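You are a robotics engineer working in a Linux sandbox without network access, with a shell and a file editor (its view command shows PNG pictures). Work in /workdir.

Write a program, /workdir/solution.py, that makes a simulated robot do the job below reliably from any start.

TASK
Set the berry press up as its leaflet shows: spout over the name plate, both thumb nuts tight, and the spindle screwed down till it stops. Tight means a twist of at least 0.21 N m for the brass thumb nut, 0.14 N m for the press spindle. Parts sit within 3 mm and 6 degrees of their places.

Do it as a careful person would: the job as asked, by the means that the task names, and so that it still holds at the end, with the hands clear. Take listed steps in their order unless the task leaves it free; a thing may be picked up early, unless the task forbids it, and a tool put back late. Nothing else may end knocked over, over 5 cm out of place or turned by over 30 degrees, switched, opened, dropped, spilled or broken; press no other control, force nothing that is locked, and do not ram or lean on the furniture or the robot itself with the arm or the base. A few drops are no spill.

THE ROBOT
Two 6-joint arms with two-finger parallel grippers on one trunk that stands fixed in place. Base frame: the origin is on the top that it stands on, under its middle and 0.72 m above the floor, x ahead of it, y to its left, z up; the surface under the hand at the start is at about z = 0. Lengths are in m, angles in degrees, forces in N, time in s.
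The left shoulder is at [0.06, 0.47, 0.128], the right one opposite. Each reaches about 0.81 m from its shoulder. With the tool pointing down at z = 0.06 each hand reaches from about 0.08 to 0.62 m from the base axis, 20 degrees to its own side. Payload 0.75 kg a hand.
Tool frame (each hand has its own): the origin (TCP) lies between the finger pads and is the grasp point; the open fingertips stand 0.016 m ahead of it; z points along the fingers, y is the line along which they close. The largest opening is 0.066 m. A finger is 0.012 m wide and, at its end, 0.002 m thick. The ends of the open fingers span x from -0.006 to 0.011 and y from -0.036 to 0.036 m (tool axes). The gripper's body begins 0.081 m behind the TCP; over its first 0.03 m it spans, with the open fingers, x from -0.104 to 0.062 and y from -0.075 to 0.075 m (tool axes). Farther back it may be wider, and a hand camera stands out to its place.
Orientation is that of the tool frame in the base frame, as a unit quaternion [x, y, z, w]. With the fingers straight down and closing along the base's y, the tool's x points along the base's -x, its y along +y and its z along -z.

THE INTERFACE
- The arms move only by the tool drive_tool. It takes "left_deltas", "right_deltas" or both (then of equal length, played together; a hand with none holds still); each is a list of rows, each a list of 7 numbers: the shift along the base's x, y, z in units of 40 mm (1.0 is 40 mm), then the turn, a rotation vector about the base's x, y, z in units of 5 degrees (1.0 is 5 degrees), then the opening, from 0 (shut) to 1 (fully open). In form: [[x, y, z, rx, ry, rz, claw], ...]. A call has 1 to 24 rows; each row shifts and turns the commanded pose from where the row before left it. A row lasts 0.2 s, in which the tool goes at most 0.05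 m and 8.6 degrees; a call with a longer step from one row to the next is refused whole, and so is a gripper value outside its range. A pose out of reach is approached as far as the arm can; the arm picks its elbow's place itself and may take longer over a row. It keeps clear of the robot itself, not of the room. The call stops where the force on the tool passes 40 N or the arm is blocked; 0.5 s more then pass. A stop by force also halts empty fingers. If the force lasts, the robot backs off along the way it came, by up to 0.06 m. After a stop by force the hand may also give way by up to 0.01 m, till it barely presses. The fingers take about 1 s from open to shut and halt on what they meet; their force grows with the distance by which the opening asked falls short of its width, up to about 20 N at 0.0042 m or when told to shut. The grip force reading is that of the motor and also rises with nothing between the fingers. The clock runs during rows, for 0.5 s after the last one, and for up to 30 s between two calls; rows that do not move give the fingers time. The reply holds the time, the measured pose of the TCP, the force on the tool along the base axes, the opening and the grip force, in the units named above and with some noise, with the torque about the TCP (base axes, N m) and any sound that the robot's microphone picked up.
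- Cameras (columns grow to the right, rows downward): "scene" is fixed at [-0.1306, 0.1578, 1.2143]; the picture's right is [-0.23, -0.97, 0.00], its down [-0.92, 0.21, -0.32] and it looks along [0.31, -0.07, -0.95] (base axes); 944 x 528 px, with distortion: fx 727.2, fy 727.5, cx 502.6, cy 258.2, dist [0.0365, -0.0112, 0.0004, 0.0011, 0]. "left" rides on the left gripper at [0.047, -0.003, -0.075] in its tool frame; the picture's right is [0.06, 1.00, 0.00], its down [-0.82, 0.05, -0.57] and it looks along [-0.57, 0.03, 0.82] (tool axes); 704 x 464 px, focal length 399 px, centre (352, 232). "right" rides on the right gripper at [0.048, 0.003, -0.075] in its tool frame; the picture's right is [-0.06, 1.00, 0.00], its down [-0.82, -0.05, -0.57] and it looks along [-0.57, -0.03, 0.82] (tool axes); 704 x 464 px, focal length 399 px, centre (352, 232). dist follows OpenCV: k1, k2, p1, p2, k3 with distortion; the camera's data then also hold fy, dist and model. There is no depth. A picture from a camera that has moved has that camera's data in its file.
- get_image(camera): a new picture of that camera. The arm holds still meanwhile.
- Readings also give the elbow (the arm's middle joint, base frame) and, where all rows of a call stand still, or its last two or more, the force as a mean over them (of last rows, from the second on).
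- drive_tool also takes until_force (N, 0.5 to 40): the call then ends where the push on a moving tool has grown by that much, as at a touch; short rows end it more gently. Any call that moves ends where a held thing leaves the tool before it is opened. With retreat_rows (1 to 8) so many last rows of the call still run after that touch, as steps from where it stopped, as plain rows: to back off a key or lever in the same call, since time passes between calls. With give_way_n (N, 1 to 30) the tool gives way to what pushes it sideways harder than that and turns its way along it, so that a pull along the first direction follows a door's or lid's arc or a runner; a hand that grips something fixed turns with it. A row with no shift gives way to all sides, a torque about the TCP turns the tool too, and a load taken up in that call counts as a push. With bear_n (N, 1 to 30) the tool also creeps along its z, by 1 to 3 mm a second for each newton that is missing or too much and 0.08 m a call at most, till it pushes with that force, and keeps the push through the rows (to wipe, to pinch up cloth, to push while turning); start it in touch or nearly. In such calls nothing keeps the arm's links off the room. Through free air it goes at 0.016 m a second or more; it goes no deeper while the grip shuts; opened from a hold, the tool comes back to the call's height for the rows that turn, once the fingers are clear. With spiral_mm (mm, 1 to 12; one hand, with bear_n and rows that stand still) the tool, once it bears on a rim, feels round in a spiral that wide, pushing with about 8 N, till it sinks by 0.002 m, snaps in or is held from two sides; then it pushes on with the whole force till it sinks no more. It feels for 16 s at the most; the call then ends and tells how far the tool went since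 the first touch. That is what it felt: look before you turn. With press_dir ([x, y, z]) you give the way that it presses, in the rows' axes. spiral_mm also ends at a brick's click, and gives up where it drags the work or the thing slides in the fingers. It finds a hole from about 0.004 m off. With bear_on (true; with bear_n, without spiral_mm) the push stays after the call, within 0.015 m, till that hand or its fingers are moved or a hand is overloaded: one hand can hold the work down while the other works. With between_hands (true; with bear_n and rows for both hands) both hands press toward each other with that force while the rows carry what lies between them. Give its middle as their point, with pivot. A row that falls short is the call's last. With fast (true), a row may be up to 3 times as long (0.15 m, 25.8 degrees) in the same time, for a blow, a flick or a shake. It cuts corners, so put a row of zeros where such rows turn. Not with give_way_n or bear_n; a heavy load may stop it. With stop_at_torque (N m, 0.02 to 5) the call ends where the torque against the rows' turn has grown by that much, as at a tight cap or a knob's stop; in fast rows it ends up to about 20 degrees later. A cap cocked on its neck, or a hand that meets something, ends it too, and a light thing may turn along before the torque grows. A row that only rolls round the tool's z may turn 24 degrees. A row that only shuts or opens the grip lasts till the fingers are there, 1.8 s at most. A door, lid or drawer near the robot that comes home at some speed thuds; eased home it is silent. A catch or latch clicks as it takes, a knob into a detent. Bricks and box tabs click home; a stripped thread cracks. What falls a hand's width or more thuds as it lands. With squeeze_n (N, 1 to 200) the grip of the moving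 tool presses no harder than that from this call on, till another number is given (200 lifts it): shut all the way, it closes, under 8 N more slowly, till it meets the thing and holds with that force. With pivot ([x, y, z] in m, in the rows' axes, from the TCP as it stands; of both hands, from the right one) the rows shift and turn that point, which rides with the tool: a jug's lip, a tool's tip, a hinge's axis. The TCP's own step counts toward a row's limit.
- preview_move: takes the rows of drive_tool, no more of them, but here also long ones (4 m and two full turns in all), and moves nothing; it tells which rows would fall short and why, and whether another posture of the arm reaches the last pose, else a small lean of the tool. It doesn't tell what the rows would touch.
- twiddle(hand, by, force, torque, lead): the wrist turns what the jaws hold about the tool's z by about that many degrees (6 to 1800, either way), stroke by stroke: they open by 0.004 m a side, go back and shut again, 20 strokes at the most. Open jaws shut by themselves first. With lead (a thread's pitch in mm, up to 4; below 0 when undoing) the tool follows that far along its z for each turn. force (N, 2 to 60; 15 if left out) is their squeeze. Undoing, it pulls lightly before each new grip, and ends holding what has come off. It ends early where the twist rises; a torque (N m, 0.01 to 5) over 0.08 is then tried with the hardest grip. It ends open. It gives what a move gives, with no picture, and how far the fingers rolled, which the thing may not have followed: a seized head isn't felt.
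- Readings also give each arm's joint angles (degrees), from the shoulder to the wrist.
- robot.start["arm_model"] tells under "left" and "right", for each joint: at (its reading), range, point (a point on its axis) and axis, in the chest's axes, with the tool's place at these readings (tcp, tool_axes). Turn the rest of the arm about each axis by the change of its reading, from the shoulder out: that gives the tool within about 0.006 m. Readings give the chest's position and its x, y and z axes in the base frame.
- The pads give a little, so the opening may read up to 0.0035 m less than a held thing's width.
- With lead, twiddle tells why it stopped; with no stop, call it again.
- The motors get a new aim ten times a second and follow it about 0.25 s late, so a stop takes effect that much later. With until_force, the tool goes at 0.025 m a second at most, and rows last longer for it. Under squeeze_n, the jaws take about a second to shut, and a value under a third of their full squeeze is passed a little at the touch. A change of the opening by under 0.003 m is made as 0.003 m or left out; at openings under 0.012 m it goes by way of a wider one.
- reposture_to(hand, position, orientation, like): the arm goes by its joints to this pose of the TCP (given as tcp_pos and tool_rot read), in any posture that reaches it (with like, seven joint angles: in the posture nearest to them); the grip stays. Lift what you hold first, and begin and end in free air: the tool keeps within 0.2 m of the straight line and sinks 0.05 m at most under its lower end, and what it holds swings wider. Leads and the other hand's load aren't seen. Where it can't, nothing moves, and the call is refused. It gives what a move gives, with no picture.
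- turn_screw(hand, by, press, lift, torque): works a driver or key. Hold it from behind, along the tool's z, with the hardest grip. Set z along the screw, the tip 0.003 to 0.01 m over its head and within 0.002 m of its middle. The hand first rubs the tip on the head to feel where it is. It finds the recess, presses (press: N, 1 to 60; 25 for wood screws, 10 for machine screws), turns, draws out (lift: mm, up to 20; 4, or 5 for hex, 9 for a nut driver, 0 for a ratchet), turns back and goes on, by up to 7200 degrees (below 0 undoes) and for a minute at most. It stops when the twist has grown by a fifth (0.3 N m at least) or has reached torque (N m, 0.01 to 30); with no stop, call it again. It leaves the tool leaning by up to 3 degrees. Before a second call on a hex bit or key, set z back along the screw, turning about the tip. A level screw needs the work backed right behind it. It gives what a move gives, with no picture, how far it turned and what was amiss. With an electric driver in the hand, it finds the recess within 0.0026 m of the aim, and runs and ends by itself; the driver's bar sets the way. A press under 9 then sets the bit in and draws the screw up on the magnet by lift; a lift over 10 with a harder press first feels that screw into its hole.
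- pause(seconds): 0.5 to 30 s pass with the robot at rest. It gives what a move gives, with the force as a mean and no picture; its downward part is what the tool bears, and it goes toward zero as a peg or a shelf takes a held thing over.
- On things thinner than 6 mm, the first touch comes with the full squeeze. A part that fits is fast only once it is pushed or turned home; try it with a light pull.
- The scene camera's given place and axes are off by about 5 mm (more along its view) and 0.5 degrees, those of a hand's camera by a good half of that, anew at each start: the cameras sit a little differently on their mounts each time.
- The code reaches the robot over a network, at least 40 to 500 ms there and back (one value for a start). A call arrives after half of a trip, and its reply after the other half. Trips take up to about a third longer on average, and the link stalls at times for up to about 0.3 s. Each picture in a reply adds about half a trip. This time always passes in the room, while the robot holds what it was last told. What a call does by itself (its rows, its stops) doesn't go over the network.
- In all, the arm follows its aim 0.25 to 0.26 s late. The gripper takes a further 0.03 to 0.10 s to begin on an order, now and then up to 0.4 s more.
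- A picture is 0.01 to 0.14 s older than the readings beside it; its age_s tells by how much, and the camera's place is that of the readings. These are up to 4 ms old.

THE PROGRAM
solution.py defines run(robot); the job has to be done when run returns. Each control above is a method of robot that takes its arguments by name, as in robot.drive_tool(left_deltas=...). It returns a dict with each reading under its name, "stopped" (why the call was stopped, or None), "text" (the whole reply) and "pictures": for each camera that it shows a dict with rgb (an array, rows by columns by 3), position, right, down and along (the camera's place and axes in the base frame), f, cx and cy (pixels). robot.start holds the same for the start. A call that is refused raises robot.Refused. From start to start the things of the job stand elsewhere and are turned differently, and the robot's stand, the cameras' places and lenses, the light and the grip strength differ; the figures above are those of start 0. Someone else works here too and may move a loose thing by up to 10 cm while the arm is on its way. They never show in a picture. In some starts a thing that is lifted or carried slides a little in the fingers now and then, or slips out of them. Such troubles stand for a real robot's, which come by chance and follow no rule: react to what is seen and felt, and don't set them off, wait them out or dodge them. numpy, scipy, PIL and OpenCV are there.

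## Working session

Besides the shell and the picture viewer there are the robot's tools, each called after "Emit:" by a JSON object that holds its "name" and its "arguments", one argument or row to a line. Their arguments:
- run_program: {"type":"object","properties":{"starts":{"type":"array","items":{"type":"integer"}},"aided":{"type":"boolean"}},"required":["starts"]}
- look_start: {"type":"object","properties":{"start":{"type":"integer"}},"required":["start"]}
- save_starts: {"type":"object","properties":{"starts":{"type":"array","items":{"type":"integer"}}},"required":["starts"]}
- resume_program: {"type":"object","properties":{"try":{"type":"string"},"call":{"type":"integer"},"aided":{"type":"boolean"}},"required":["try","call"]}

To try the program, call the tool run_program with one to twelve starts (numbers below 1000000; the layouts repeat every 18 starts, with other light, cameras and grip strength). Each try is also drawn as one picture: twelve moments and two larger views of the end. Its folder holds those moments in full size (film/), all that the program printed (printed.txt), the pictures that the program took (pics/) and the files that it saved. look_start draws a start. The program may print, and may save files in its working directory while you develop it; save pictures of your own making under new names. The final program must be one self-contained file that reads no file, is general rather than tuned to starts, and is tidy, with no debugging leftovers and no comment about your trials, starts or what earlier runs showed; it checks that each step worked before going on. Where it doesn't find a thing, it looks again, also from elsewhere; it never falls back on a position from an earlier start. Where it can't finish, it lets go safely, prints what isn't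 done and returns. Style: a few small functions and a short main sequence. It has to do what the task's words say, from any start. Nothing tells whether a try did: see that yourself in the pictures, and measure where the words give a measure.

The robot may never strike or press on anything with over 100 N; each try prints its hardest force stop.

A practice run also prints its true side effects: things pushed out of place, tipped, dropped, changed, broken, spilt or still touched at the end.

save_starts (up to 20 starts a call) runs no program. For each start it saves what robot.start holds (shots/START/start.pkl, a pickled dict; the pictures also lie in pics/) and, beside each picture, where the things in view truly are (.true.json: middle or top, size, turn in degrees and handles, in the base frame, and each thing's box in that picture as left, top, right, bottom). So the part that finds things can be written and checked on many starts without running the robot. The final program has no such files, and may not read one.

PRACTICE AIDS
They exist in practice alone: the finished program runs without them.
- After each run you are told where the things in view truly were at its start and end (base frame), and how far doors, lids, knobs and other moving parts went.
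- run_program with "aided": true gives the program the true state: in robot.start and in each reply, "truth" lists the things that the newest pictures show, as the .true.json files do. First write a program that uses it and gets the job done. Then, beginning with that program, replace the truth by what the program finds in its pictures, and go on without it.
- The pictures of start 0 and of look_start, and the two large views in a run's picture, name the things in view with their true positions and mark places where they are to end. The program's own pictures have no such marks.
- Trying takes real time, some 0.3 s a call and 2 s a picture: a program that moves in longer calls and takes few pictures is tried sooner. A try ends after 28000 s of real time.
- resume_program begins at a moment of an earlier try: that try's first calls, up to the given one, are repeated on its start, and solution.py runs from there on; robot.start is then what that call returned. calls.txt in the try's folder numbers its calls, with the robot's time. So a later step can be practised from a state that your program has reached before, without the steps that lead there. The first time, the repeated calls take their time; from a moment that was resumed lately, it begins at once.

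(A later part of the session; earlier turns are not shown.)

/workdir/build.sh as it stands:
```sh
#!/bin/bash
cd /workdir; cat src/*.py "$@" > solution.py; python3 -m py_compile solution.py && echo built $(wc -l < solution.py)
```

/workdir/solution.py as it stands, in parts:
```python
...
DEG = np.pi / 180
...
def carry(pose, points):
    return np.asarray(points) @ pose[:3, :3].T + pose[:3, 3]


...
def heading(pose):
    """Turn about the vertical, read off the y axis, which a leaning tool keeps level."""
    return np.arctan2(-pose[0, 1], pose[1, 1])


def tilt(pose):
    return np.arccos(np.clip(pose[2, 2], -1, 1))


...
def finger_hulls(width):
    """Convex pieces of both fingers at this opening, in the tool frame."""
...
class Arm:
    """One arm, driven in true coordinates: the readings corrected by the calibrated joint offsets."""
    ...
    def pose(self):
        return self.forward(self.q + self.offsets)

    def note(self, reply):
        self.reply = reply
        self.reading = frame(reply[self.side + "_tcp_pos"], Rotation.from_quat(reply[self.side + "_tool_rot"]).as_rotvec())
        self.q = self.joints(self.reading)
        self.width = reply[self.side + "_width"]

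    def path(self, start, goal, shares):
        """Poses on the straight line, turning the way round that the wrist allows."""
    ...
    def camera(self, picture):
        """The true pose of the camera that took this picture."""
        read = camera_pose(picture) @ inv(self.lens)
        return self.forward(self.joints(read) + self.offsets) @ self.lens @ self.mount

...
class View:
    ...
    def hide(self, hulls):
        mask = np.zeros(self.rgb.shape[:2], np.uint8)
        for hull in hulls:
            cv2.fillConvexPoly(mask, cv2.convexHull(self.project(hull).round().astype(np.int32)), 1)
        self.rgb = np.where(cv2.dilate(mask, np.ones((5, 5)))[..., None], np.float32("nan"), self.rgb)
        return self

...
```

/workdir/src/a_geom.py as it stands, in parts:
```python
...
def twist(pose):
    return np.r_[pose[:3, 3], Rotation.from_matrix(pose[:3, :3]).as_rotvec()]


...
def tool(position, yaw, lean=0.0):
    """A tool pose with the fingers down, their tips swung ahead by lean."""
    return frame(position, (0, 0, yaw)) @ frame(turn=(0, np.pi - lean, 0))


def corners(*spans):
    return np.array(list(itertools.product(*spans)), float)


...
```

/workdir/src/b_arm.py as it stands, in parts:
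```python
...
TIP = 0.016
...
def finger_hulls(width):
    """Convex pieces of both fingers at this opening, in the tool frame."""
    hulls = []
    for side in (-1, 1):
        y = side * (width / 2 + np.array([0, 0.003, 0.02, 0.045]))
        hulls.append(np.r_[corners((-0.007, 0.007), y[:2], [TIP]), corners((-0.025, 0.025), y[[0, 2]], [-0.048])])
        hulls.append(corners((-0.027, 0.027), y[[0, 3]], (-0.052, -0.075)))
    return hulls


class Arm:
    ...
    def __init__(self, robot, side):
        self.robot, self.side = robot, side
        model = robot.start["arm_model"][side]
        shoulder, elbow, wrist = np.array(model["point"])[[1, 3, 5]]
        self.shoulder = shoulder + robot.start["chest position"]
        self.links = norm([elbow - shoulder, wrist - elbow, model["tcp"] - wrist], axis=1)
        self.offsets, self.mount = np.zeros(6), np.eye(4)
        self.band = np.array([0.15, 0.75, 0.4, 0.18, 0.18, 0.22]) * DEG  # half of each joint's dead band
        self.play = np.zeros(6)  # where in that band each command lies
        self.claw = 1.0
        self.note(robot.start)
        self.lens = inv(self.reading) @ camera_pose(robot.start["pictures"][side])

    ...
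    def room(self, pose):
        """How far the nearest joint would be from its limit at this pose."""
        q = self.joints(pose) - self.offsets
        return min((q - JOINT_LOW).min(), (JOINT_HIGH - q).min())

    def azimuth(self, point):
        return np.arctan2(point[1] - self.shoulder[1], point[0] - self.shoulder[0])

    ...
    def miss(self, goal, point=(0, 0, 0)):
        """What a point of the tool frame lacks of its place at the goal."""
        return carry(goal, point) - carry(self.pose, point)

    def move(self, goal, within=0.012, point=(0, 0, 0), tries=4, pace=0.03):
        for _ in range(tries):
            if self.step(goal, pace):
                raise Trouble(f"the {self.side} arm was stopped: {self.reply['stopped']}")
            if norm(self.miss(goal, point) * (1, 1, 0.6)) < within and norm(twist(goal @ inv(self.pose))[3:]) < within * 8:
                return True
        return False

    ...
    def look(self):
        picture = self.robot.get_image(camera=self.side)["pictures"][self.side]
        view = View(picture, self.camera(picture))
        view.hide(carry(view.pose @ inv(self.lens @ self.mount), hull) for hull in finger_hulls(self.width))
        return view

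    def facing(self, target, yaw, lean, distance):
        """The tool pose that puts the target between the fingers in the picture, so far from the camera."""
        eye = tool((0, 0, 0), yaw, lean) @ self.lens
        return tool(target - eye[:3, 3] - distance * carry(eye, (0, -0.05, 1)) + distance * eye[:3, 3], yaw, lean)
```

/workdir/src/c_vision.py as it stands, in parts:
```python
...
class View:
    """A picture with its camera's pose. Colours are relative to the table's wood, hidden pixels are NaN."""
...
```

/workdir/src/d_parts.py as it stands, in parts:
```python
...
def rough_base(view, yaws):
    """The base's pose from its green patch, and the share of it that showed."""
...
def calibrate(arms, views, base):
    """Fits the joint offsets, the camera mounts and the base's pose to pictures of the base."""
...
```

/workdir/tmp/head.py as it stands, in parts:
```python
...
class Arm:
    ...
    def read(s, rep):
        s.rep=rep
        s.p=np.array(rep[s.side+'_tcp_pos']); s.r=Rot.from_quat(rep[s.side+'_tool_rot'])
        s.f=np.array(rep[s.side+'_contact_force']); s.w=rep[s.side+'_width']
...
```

View /workdir/tmp/m.png

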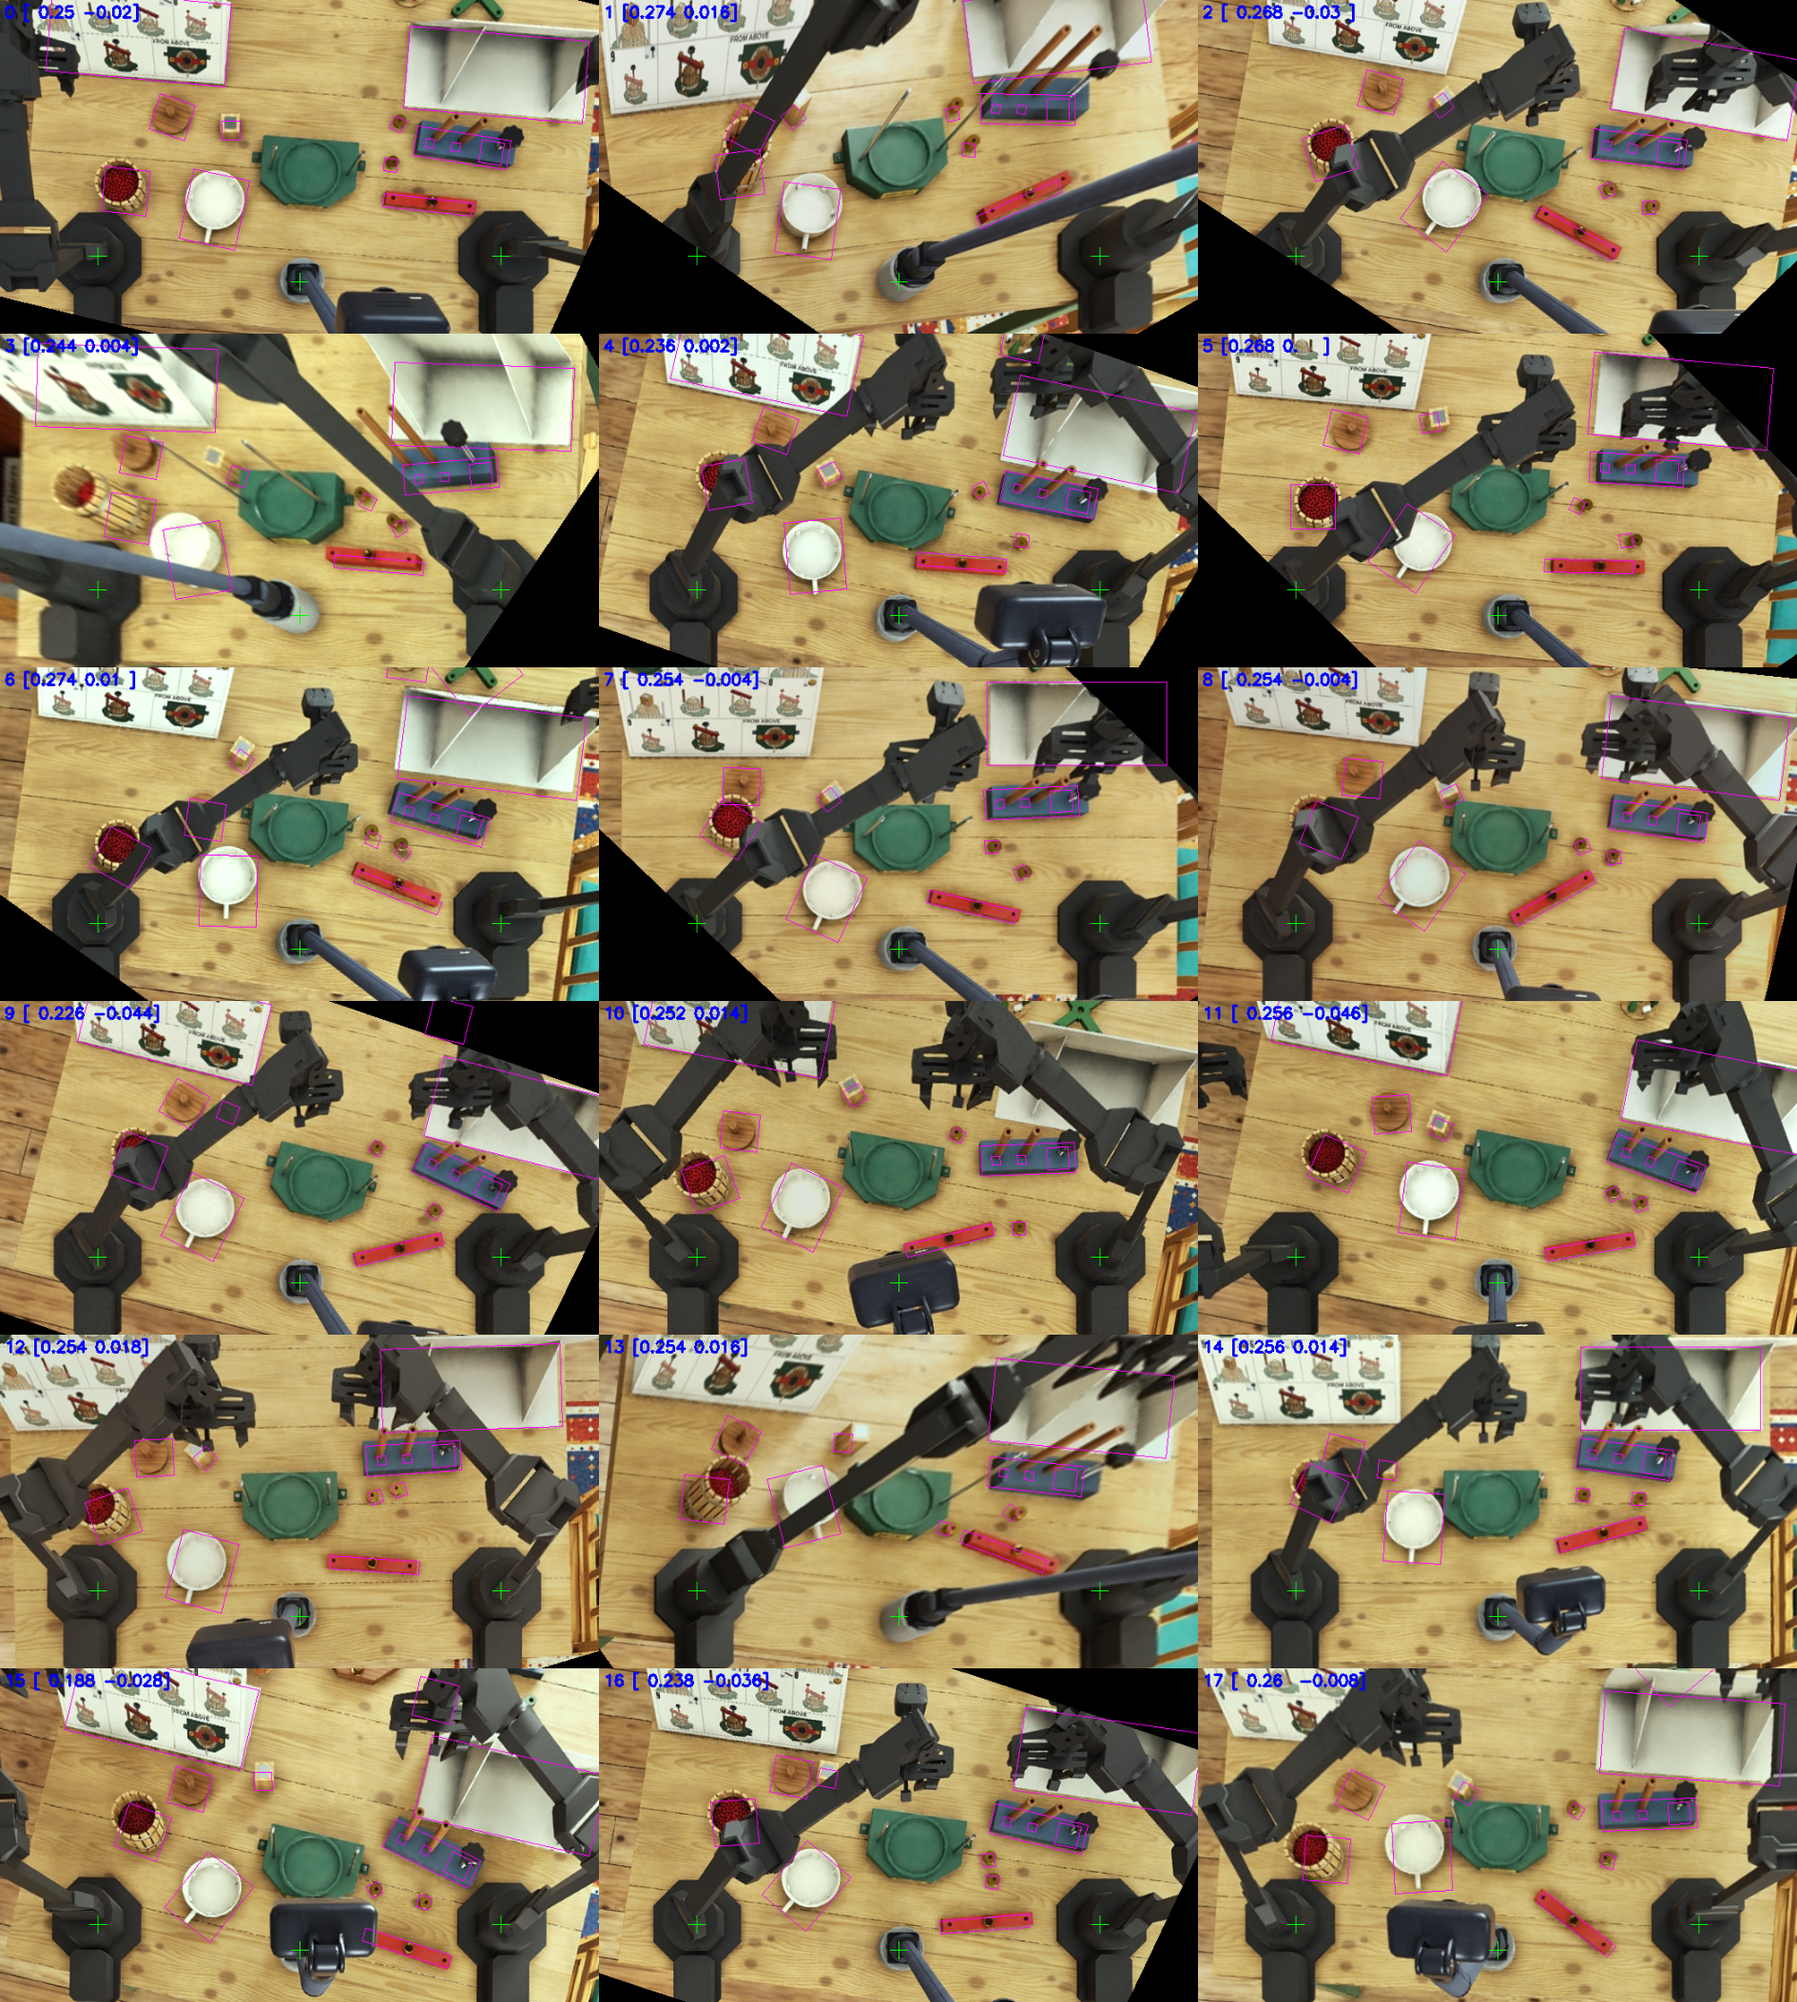

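```bash
cd /workdir && python3 - <<'E'
import sys,pickle; sys.path.insert(0,'.')
from solution import *
np.set_printoptions(precision=3, suppress=True, linewidth=200)
class R: pass
for s in (15,):
    r=R(); r.start=pickle.load(open(f'shots/{s}/start.pkl','rb')); D=pickle.load(open(f'runs/005_start{s}/log.pkl','rb'))
    for side in ('right',):
        a=Arm(r,side)
        for e in D['log']:
            if e['tag']=='view' and e['side']==side:
                a.note(e['rep']); p=a.pose
                print(p[:3,3], round(heading(p)/DEG), round(180-tilt(p)/DEG), (a.q/DEG).round(0), (p@a.lens)[:3,3])
for s in range(18):
    st=pickle.load(open(f'shots/{s}/start.pkl','rb')); print(s,st['left_tcp_pos'],st['right_tcp_pos'])
print(a.lens, a.links, a.shoulder)
E
cat runs/005_start15/printed.txt | tail -5
```

```text
[ 0.078 -0.026  0.238] 0 1 [88. 29. 53. -0. 98. 88.] [ 0.029 -0.022  0.313]
[ 0.094 -0.026  0.293] 0 9 [ 81.  33.  36.  10. 112.  85.] [ 0.059 -0.023  0.374]
[ 0.094 -0.078  0.231] 30 1 [85. 19. 69.  0. 94. 56.] [ 0.051 -0.098  0.306]
[ 0.039 -0.157  0.239] 33 18 [101.  -7.  97. -11.  76.  71.] [-0.013 -0.198  0.299]
[ 0.132 -0.124  0.24 ] 60 1 [78. 10. 78.  0. 92. 18.] [ 0.106 -0.165  0.315]
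[ 0.109 -0.164  0.318] 60 1 [ 81.   5.  69.   0. 108.  21.] [ 0.083 -0.203  0.393]
[ 0.059 -0.175  0.222] 57 22 [104.  -7. 102. -21.  79.  48.] [ 0.01  -0.228  0.275]
[ 0.19  -0.139  0.24 ] 90 1 [ 68.  10.  77.   1.  92. -22.] [ 0.187 -0.188  0.315]
[ 0.192 -0.241  0.227] 90 19 [ 50. -17. 108.  14.  75. -42.] [ 0.19  -0.311  0.281]
[ 0.191 -0.099  0.259] 90 12 [ 72.  27.  53.  -3. 112. -19.] [ 0.19  -0.131  0.342]
[ 0.249 -0.118  0.23 ] 120 3 [ 61.  21.  66.   1.  95. -58.] [ 0.273 -0.159  0.305]
[ 0.286 -0.082  0.239] 150 2 [ 59.  31.  49.   1. 101. -90.] [ 0.328 -0.107  0.313]
[ 0.309 -0.116  0.277] 123 15 [ 52.  41.  27.   7. 125. -68.] [ 0.349 -0.148  0.35 ]
[ 0.124 -0.265  0.221] 77 34 [ 71. -40. 126.   2.  60.  -7.] [ 0.102 -0.344  0.256]
[ 0.111 -0.099  0.224] 48 1 [83. 15. 75. -1. 91. 35.] [ 0.076 -0.132  0.299]
0 [0.3001, 0.4696, 0.3251] [0.2999, -0.4696, 0.3255]
1 [0.2811, 0.074, 0.2896] [0.2982, -0.1913, 0.2901]
2 [0.2819, 0.0712, 0.289] [0.2901, -0.2041, 0.2902]
3 [0.2719, 0.102, 0.2898] [0.2657, -0.1169, 0.2892]
4 [0.284, 0.0632, 0.2894] [0.3166, -0.1595, 0.2906]
5 [0.2781, 0.0853, 0.2901] [0.3197, -0.1528, 0.2898]
6 [0.28, 0.0754, 0.2885] [0.3968, -0.4693, 0.2844]
7 [0.2782, 0.0842, 0.2887] [0.3056, -0.1801, 0.2901]
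8 [0.2849, 0.0556, 0.289] [0.3013, -0.1869, 0.2904]
9 [0.2842, 0.0595, 0.2895] [0.2911, -0.2026, 0.2902]
10 [0.3104, 0.1723, 0.2905] [0.2748, -0.0944, 0.2905]
11 [0.3002, 0.4702, 0.3256] [0.3123, -0.279, 0.3414]
12 [0.2681, 0.1123, 0.3166] [0.3162, -0.1601, 0.2893]
13 [0.2762, 0.0898, 0.3104] [0.2744, -0.095, 0.2892]
14 [0.282, 0.0702, 0.2897] [0.3141, -0.1641, 0.2903]
15 [0.3967, 0.4704, 0.287] [0.2905, -0.2031, 0.2908]
16 [0.2856, 0.0548, 0.2897] [0.2973, -0.1928, 0.2901]
17 [0.2737, 0.097, 0.2891] [0.3964, -0.4694, 0.2859]
[[-0.061 -0.817 -0.573  0.048]
 [ 0.998 -0.05  -0.036  0.003]
 [ 0.    -0.574  0.819 -0.075]
 [ 0.     0.     0.     1.   ]] [0.306 0.3   0.2  ] [ 0.06  -0.47   0.128]
right go [ 0.25 -0.33  0.33] err mm [ -3.    7.2 -10.4] rot [-1.8329  0.8019  2.8639] F [ 0.8  0.7 -1.6] stop None t 249.8
right go [ 0.25 -0.08  0.25] err mm [-2.9  0.5 -6.8] rot [-1.6038 -0.1146  2.864 ] F [-0.4 -4.7 -2.3] stop None t 252.5
left go [0.25 0.22 0.28] err mm [ 31.7  -0.5 -17.3] rot [ 2.1588  2.0369 -3.9834] F [ 0.2 -0.2  1.4] stop None t 256.4
right go [ 0.25 -0.08  0.25] err mm [ -2.8   5.4 -13. ] rot [-1.1352 -0.3243  2.5135] F [-1.4  0.1 -0.8] stop None t 260.3
right go [ 0.25 -0.08  0.25] err mm [ -2.8   5.3 -13. ] rot [-0.9723 -0.162   2.7548] F [ 0.2  0.7 -0.9] stop None t 262.7
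```

```bash
cd /workdir && python3 - <<'E'
import re
s=open('src/b_arm.py').read()
s=s.replace("hulls.append(np.r_[corners((-0.007, 0.007), y[:2], [TIP]), corners((-0.025, 0.025), y[[0, 2]], [-0.048])])\n        hulls.append(corners((-0.027, 0.027), y[[0, 3]], (-0.052, -0.075)))",
"hulls.append(np.r_[corners((-0.007, 0.008), y[:2], [TIP + 0.001]), corners((-0.025, 0.025), y[[0, 2]], [-0.048])])\n        hulls.append(corners((-0.028, 0.028), y[[0, 3]], (-0.045, -0.075)))")
s=s.replace("        self.robot, self.side = robot, side\n","        self.robot, self.side = robot, side\n        self.inward = -1 if side == \"left\" else 1  # the way it turns toward the middle\n")
open('src/b_arm.py','w').write(s)
E
cat > dev/collect.py <<'E'

import pickle, json, glob
LOG=[]
def truth0(robot):
    return robot.start["truth"]

def perch(arm, swing, radial=0.2, z=0.32, lean=0):
    a = arm.inward * swing * DEG
    return tool((arm.shoulder[0] + radial*np.cos(a), arm.shoulder[1] + radial*np.sin(a), z), a, lean*DEG)

def shot(arm, tag, **kw):
    v = arm.look()
    LOG.append(dict(side=arm.side, tag=tag, pic=v.picture, width=arm.width, reply={k:v for k,v in arm.reply.items() if k!='pictures'}, **kw))
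    return v

def go(arm, goal, within=0.012):
    ok = arm.move(goal, within)
    LOG.append(dict(side=arm.side, tag='go', miss=twist(goal@inv(arm.pose))[3:], d=arm.miss(goal), ok=ok, t=arm.reply['clock']))

def run(robot):
    arms = [Arm(robot, "left"), Arm(robot, "right")]
    for arm in arms:
        go(arm, perch(arm, 0))
    r = robot.get_image(camera="scene")
    scene = r["pictures"]["scene"]; things = r["truth"]
    base, share = rough_base(View(scene), np.arange(-40, 41, 2) * DEG)
    views = []
    try:
        for arm in arms:
            for swing in ((0, 30, 60) if arm.side == 'left' else (10, 40, 70, 100)):
                go(arm, perch(arm, swing, 0.15, 0.33, -5)); shot(arm, 'survey')
            for yaw, lean, dist in ((45, 20, .36), (30, 0, .30), (67, 0, .26), (150, 0, .28), (120, 0, .30), (90, 20, .36), (75, 35, .38)):
                g = arm.facing(base[:3, 3] + (0, -0.03*arm.inward, 0.06), arm.inward * yaw * DEG, lean * DEG, dist)
                g[2, 3] = max(g[2, 3], 0.225)
                go(arm, g); views.append((arm, shot(arm, 'calib')))
            go(arm, perch(arm, 0))
        base, q = calibrate(arms, views, base)
        print('base', twist(base).round(4), q, arms[0].reply['clock'])
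        for a in arms: print((a.offsets/DEG).round(2), (twist(a.mount)[:3]*1e3).round(1))
        for arm in arms:
            for t in things:
                c = np.array(t['centre'])
                if 'leaflet' in t['name'] or 'holder' in t['name'] or c[0] > 0.47 or (c[1] > 0) != (arm.side == 'left'): continue
                az = arm.azimuth(c)
                for dyaw, lean, dist in ((0, 0, .2), (30, 25, .22), (-30, 10, .22)):
                    top = t['foot_top_z'][1]
                    g = arm.facing(np.r_[c[:2], top-0.01], az + dyaw*DEG, lean*DEG, dist)
                    g[2, 3] = max(g[2, 3], 0.19 if arm.side == 'right' else 0.13)
                    if arm.room(g) < 2*DEG or norm(g[:2,3]-arm.shoulder[:2])<0.12: continue
                    go(arm, g); shot(arm, 'close', thing=t)
            go(arm, perch(arm, 0))
    finally:
        pickle.dump(dict(log=LOG, scene=scene, things=things, base=base, cal={a.side:(a.offsets,a.mount) for a in arms}, start=robot.start), open('log.pkl','wb'))
E
./build.sh dev/collect.py
```

```text
built 459
```

Emit:
{"name": "run_program", "arguments": {
  "starts": [0,15],
  "aided": true
}}

```text
start 0: the program ran to its end; ended at 138 s after 103 calls; force stops 0; side effects: none; picture: runs/007_start0/film.png
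truly, at the start (base frame, m): juice pan middle [0.17, 0.199, 0.013], turned -102.0 degrees; slatted press drum middle [0.213, 0.406, 0.038], turned -96.0 degrees; pressing plate middle [0.386, 0.297, 0.018], turned -108.0 degrees; pressure block middle [0.355, 0.16, 0.02], turned -90.0 degrees; red yoke middle [0.181, -0.3, 0.012], turned -96.0 degrees; oak column middle [0.325, -0.305, 0.082], turned -99.0 degrees; oak column middle [0.316, -0.365, 0.082], turned -99.0 degrees; press spindle middle [0.303, -0.449, 0.047], turned -99.0 degrees; brass thumb nut middle [0.274, -0.213, 0.008], turned -94.0 degrees; brass thumb nut middle [0.369, -0.23, 0.008], turned -120.0 degrees; carousel leaflet middle [0.485, -0.46, 0.133], turned 85.0 degrees; spindle holder middle [0.314, -0.38, 0.023], turned -99.0 degrees; press leaflet middle [0.572, 0.376, 0.133], turned -95.0 degrees
truly, at the end (base frame, m): juice pan middle [0.17, 0.199, 0.013], turned -102.0 degrees; slatted press drum middle [0.213, 0.406, 0.038], turned -96.0 degrees; pressing plate middle [0.386, 0.297, 0.018], turned -108.0 degrees; pressure block middle [0.355, 0.16, 0.02], turned -90.0 degrees; red yoke middle [0.181, -0.3, 0.012], turned -96.0 degrees; oak column middle [0.325, -0.305, 0.082], turned -99.0 degrees; oak column middle [0.316, -0.365, 0.082], turned -99.0 degrees; press spindle middle [0.303, -0.449, 0.047], turned -99.0 degrees; brass thumb nut middle [0.274, -0.213, 0.008], turned -94.0 degrees; brass thumb nut middle [0.369, -0.23, 0.008], turned -120.0 degrees; spindle holder middle [0.314, -0.38, 0.023], turned -99.0 degrees; carousel leaflet middle [0.485, -0.46, 0.133], turned 85.0 degrees; press leaflet middle [0.572, 0.376, 0.133], turned -95.0 degrees
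base [ 0.2459 -0.0234  0.      0.      0.     -0.0972] 0.6755079006772009 28.1
[-1.04  0.07  0.41  0.27 -1.61  3.99] [-4.5  3.6 -2.4]
[-0.26 -0.29  0.17 -1.95  3.12  0.16] [ 0.3 -0.7  5.5]

start 15: the program ran to its end; ended at 176 s after 101 calls; force stops 0; side effects: none; picture: runs/007_start15/film.png
truly, at the start (base frame, m): juice pan middle [0.125, 0.211, 0.013], turned -128.0 degrees; slatted press drum middle [0.277, 0.366, 0.038], turned -110.0 degrees; pressing plate middle [0.377, 0.256, 0.018], turned -105.0 degrees; pressure block middle [0.396, 0.085, 0.02], turned -89.0 degrees; red yoke middle [0.006, -0.25, 0.012], turned -108.0 degrees; oak column middle [0.26, -0.24, 0.082], turned -116.0 degrees; oak column middle [0.234, -0.295, 0.082], turned -116.0 degrees; press spindle middle [0.197, -0.371, 0.047], turned -116.0 degrees; brass thumb nut middle [0.142, -0.176, 0.008], turned -66.0 degrees; brass thumb nut middle [0.113, -0.291, 0.008], turned -105.0 degrees; press leaflet middle [0.563, 0.322, 0.133], turned -103.0 degrees; spindle holder middle [0.227, -0.308, 0.023], turned -116.0 degrees; carousel leaflet middle [0.362, -0.494, 0.133], turned 77.0 degrees; sheep turntable middle [0.585, -0.318, 0.084], turned 77.0 degrees
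truly, at the end (base frame, m): juice pan middle [0.125, 0.211, 0.013], turned -128.0 degrees; slatted press drum middle [0.277, 0.366, 0.038], turned -110.0 degrees; pressing plate middle [0.377, 0.256, 0.018], turned -105.0 degrees; pressure block middle [0.396, 0.085, 0.02], turned -89.0 degrees; red yoke middle [0.006, -0.25, 0.012], turned -108.0 degrees; oak column middle [0.26, -0.24, 0.082], turned -116.0 degrees; oak column middle [0.234, -0.295, 0.082], turned -116.0 degrees; press spindle middle [0.197, -0.371, 0.047], turned -116.0 degrees; brass thumb nut middle [0.142, -0.176, 0.008], turned -66.0 degrees; brass thumb nut middle [0.113, -0.291, 0.008], turned -105.0 degrees; carousel leaflet middle [0.362, -0.494, 0.133], turned 77.0 degrees; spindle holder middle [0.227, -0.308, 0.023], turned -116.0 degrees; press leaflet middle [0.563, 0.322, 0.133], turned -103.0 degrees; green cross middle [0.55, -0.474, 0.006], turned 122.0 degrees
base [ 0.1885 -0.0278  0.      0.      0.     -0.2231] 0.7392502756339581 38.6
[ 0.54 -0.61  0.56 -3.09 -1.68 -0.24] [ 3.1 -0.3  2.3]
[-0.09 -0.34  0.33 -0.43  0.68  2.63] [ 0.6 -1.2  0.5]
```

```bash
cd /workdir && python3 - <<'E'
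import sys,pickle; sys.path.insert(0,'.')
from solution import *
np.set_printoptions(precision=1, suppress=True, linewidth=200)
D=pickle.load(open('runs/007_start0/log.pkl','rb'))
for e in D['log']:
    if e['tag']=='go': print(e['side'][0],e['d']*1e3,e['miss']/DEG,e['ok'],e['t'])
for s in (0,15):
    D=pickle.load(open(f'runs/007_start{s}/log.pkl','rb'))
    ims=[cv2.resize(cv2.rotate(e['pic']['rgb'][...,::-1],1),None,fx=.45,fy=.45,interpolation=cv2.INTER_AREA) for e in D['log'] if e['tag'] in('survey','calib')]
    while len(ims)%6: ims.append(ims[0]*0)
    cv2.imwrite(f'tmp/m{s}.png',np.vstack([np.hstack(ims[i:i+6]) for i in range(0,len(ims),6)]))
cv2.imwrite('tmp/m.png',np.vstack([cv2.imread(f'tmp/m{s}.png') for s in (0,15)]))
E
```

```text
l [-2.3 -0.8 -1.4] [ 0.3 -0.1  0. ] True 1.0
r [-0.6 -0.5 -0.2] [ 0.  -0.2 -0. ] True 2.0
l [ 1.8 -0.5 -0.8] [-0.3  0.6 -0.1] True 3.7
l [1.  3.  2.7] [-0.5 -1.   0.4] True 5.8
l [-0.8  0.8  1. ] [-0.4  0.2 -0.3] True 7.7
l [-0.4 -1.4  1.9] [ 0.1  0.6 -0.3] True 10.2
l [ 2.2 -1.   2.2] [-0.2 -0.2 -0.3] True 12.2
l [-1.7  2.9  1.9] [-0.4 -1.2 -0.1] True 14.5
l [-0.5 -1.1  0. ] [-0.3 -2.5  0.3] True 18.2
l [-0.6 -0.3  2.5] [-1.2  0.5  0.1] True 20.4
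l [ 3.1 -1.3 -6.5] [ 0.4  1.1 -0.7] True 22.7
l [ 0.5 -0.3 -4.4] [-0.   0.5 -0.2] True 24.4
l [-5.   2.2  2.7] [-0.1 -0.5 -0. ] True 28.1
r [ 0.   1.7 -1.2] [-0.2  0.4  0.5] True 29.1
r [ 1.  -2.4  0.7] [ 0.5 -0.2 -0.7] True 31.3
r [-1.6 -4.6  0.7] [ 0.1 -0.4 -0.3] True 33.2
r [ 2.7 -0.2 -0.9] [-0.5  0.2  0.4] True 35.1
r [-0.1  5.2  1.5] [ 0.3  0.7 -0.3] True 38.0
r [ 0.9 -1.9  3.7] [0.2 0.1 0.2] True 40.0
r [0.2 2.5 2.9] [ 0.2 -1.3  0.1] True 42.3
r [-1.7 -0.2 -0.8] [ 0.2 -2.3  0. ] True 46.0
r [-1.7 -1.8  0.7] [0.9 0.7 0. ] True 48.1
r [ 3.2 -1.2 -5.2] [-0.2  0.6  0.4] True 50.5
r [-0.3  2.2 -2.2] [-0.1  0.4  0.3] True 52.3
r [-1.8 -0.2 -1. ] [ 0.3 -0.7 -0.2] True 56.0
l [ 6.1 -1.9 -0.2] [ 0.1 -0.2  0.1] True 63.0
l [-2.4  0.4 -0.1] [-0.2  1.2  0. ] True 65.4
l [ 1.9 -1.9  0.4] [-0.7 -1.6 -0.3] True 68.5
l [ 0.3 -0.3  2.3] [-1.2 -0.1  0.1] True 71.8
l [-0.2  0.8 -2.2] [-0.5  0.6 -0.1] True 74.1
l [-0.   3.1  1.7] [ 0.6 -1.7 -0.4] True 77.2
l [-0.7 -2.   1.5] [-0.9  0.5  0.4] True 79.4
l [-2.   0.7  1. ] [-0.7  0.6  0.1] True 81.7
l [ 3.2 -1.3 -1.1] [ 0.4 -1.3 -0.4] True 84.8
l [-5.5 -1.3  1.8] [-0.6 -1.4  0.2] True 88.3
r [2.7 1.1 3. ] [ 0.1 -0.3  0.2] True 91.1
r [-1.2 -1.9 -3.3] [-1.4 -0.3 -0.4] True 93.5
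r [0.1 1.9 0.3] [ 1.4 -0.2  0. ] True 96.6
r [ 0.7 -0.9  0.8] [-0.5 -0.5 -0.2] True 98.9
r [-0.6  0.8  0.2] [-0.4  0.1  0.1] True 101.2
r [-0.1 -0.5  1.3] [ 1.1 -0.2  0.3] True 104.4
r [ 0.3 -0.1  0.3] [-0.8 -1.1 -0.3] True 106.1
r [-2.5 -0.9  1.5] [-1.5 -1.   0. ] True 108.4
r [ 0.8 -0.6 -3.1] [ 2.5  0.1 -0.4] True 111.5
r [2.2 1.1 0. ] [-0.7 -0.5  0. ] True 113.2
r [-1.9  0.6 -0.9] [-1.5 -0.3  0. ] True 115.6
r [ 0.3 -0.7 -1.5] [ 1.7 -0.6 -0.2] True 118.7
r [-1.4 -1.   3.1] [-0.  -1.2  0.1] True 122.2
r [-0.4  0.  -1.7] [-0.4 -0.   0. ] True 124.5
r [-0.3  1.7  0.9] [ 1.   0.6 -0.2] True 127.7
r [ 1.5 -0.7  1.9] [-0.4 -1.2  0.1] True 129.6
r [ 0.  -0.4 -1.4] [-0.5 -0.6 -0. ] True 131.9
r [ 0.  -0.2  0.7] [ 1.7  0.5 -0.1] True 135.0
r [-1.5 -1.5 -3.9] [-1.  -0.3  0.1] True 137.9
```

View /workdir/tmp/m.png

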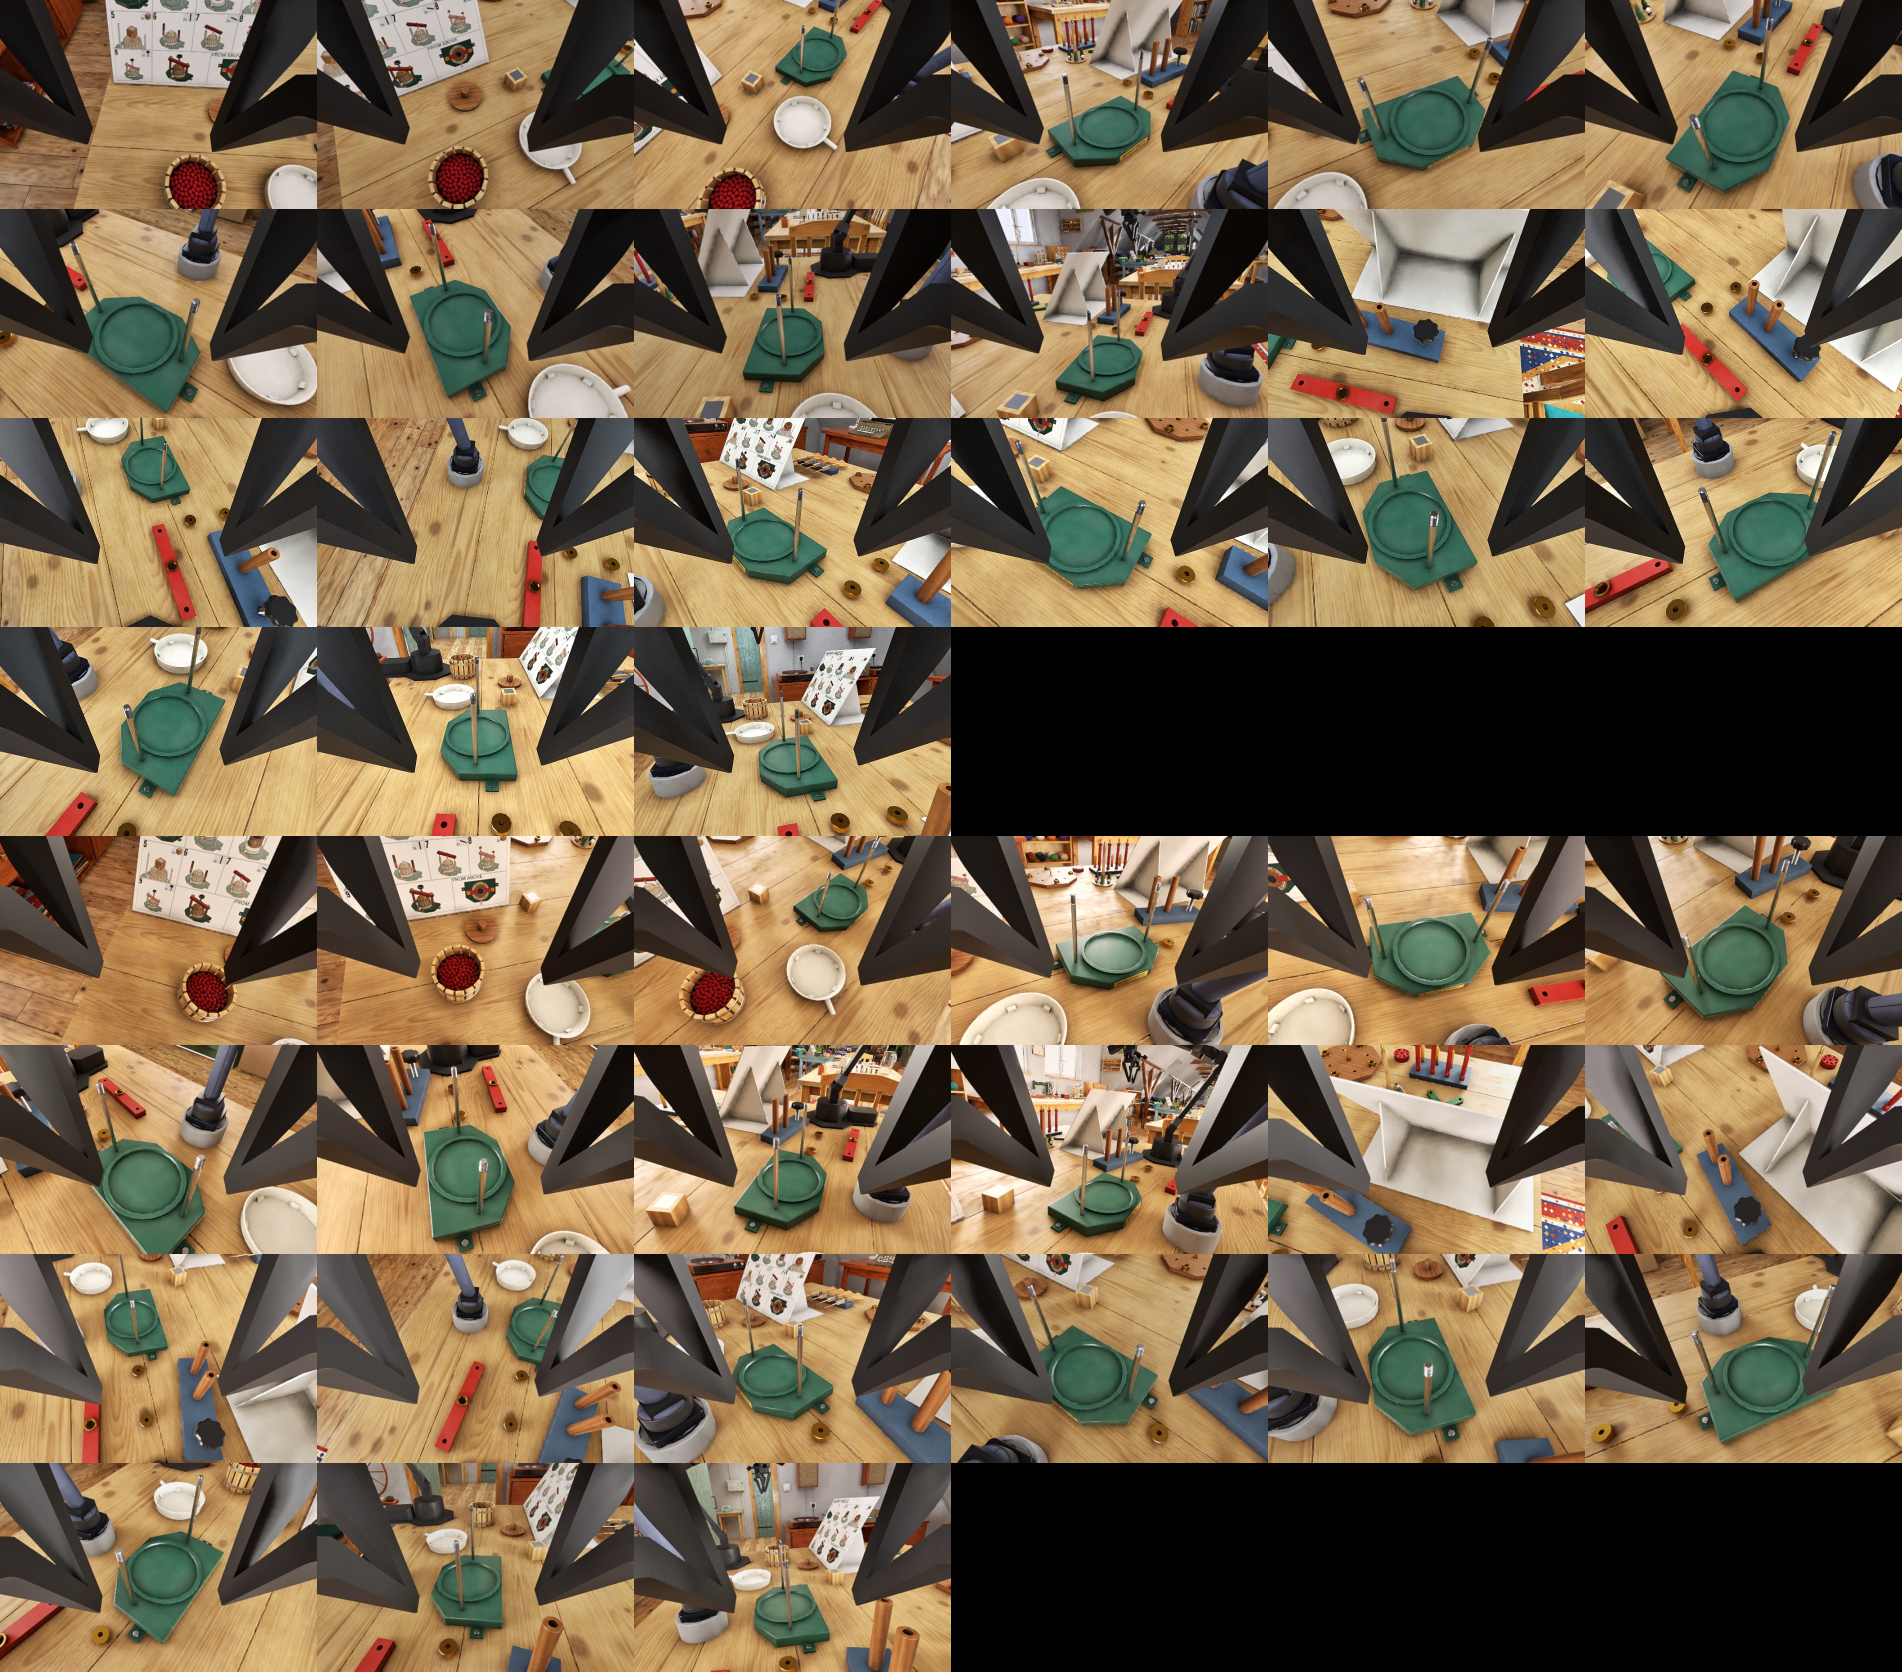

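```bash
cd /workdir && cat > tmp/t3.py <<'E'
import sys,pickle; sys.path.insert(0,'.')
from solution import *
np.set_printoptions(precision=2, suppress=True, linewidth=200)
class R: pass
out={}; ims=[]
for s in (0,1,8,15):
    r=R(); r.start=pickle.load(open(f'shots/{s}/start.pkl','rb')); D=pickle.load(open(f'runs/005_start{s}/log.pkl','rb'))
    arms=[Arm(r,'left'),Arm(r,'right')]
    base,sh=rough_base(View(D['scene']),np.arange(-40,41,2)*DEG)
    views=[]
    for a in arms:
        for e in [e for e in D['log'] if e['tag']=='view' and e['side']==a.side]:
            v=View(e['pic'],a.camera(e['pic'])); v.hide(carry(v.pose@inv(a.lens),h) for h in finger_hulls(.066)); views.append((a,v))
    b,q=calibrate(arms,views,base)
    for a in arms:
        med=np.median([v.picture['rgb'] for aa,v in views if aa is a],axis=0).astype(np.uint8)
        pic=[v.picture for aa,v in views if aa is a][0]
        out[s,a.side]=dict(med=med,lens=a.lens,mount=a.mount,pic=pic,off=a.offsets)
        print(s,a.side,twist(a.mount)[:3]*1e3,twist(a.mount)[3:]/DEG,pic['f'],pic['cx'],pic['cy'],pic.get('dist'),a.lens[:3,3]*1e3,a.width)
        im=cv2.rotate(med[...,::-1],1)[230:370,120:580]; im=(255*(im/255.)**.5).astype(np.uint8)
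        ims.append(cv2.resize(im,None,fx=2,fy=2,interpolation=cv2.INTER_CUBIC))
pickle.dump(out,open('tmp/fing.pkl','wb'))
cv2.imwrite('tmp/m.png',np.vstack([np.hstack(ims[i:i+2]) for i in range(0,8,2)]))
E
python3 tmp/t3.py
```

```text
0 left [-5.06  2.87  0.2 ] [ 0.09 -0.1   0.01] 399.0 352.0 232.0 None [ 46.5   -2.15 -74.93] 0.066
0 right [ 0.77 -0.13  2.43] [-0.2  -0.   -0.01] 399.0 352.0 232.0 None [ 47.75   2.85 -74.82] 0.066
1 left [ 2.22 -0.61 -3.3 ] [-0.39 -0.06 -0.08] 399.0 352.0 232.0 None [ 46.15  -2.6  -74.86] 0.066
1 right [-4.41 -2.13 -1.55] [-0.11  0.09  0.1 ] 399.0 352.0 232.0 None [ 47.74   2.79 -74.94] 0.066
8 left [-1.63 -0.89 -5.37] [-0.27  0.12  0.14] 399.0 352.0 232.0 None [ 46.29  -2.7  -74.17] 0.066
8 right [-3.11  1.95 -0.83] [0.07 0.32 0.28] 399.0 352.0 232.0 None [ 48.19   3.2  -74.84] 0.066
15 left [ 3.98 -0.42  3.17] [-0.11 -0.56 -0.43] 399.0 352.0 232.0 None [ 46.4   -2.25 -74.93] 0.0659
15 right [ 0.57  1.14 -0.28] [-0.16  0.03  0.03] 399.0 352.0 232.0 None [ 47.99   3.05 -74.65] 0.0659
```

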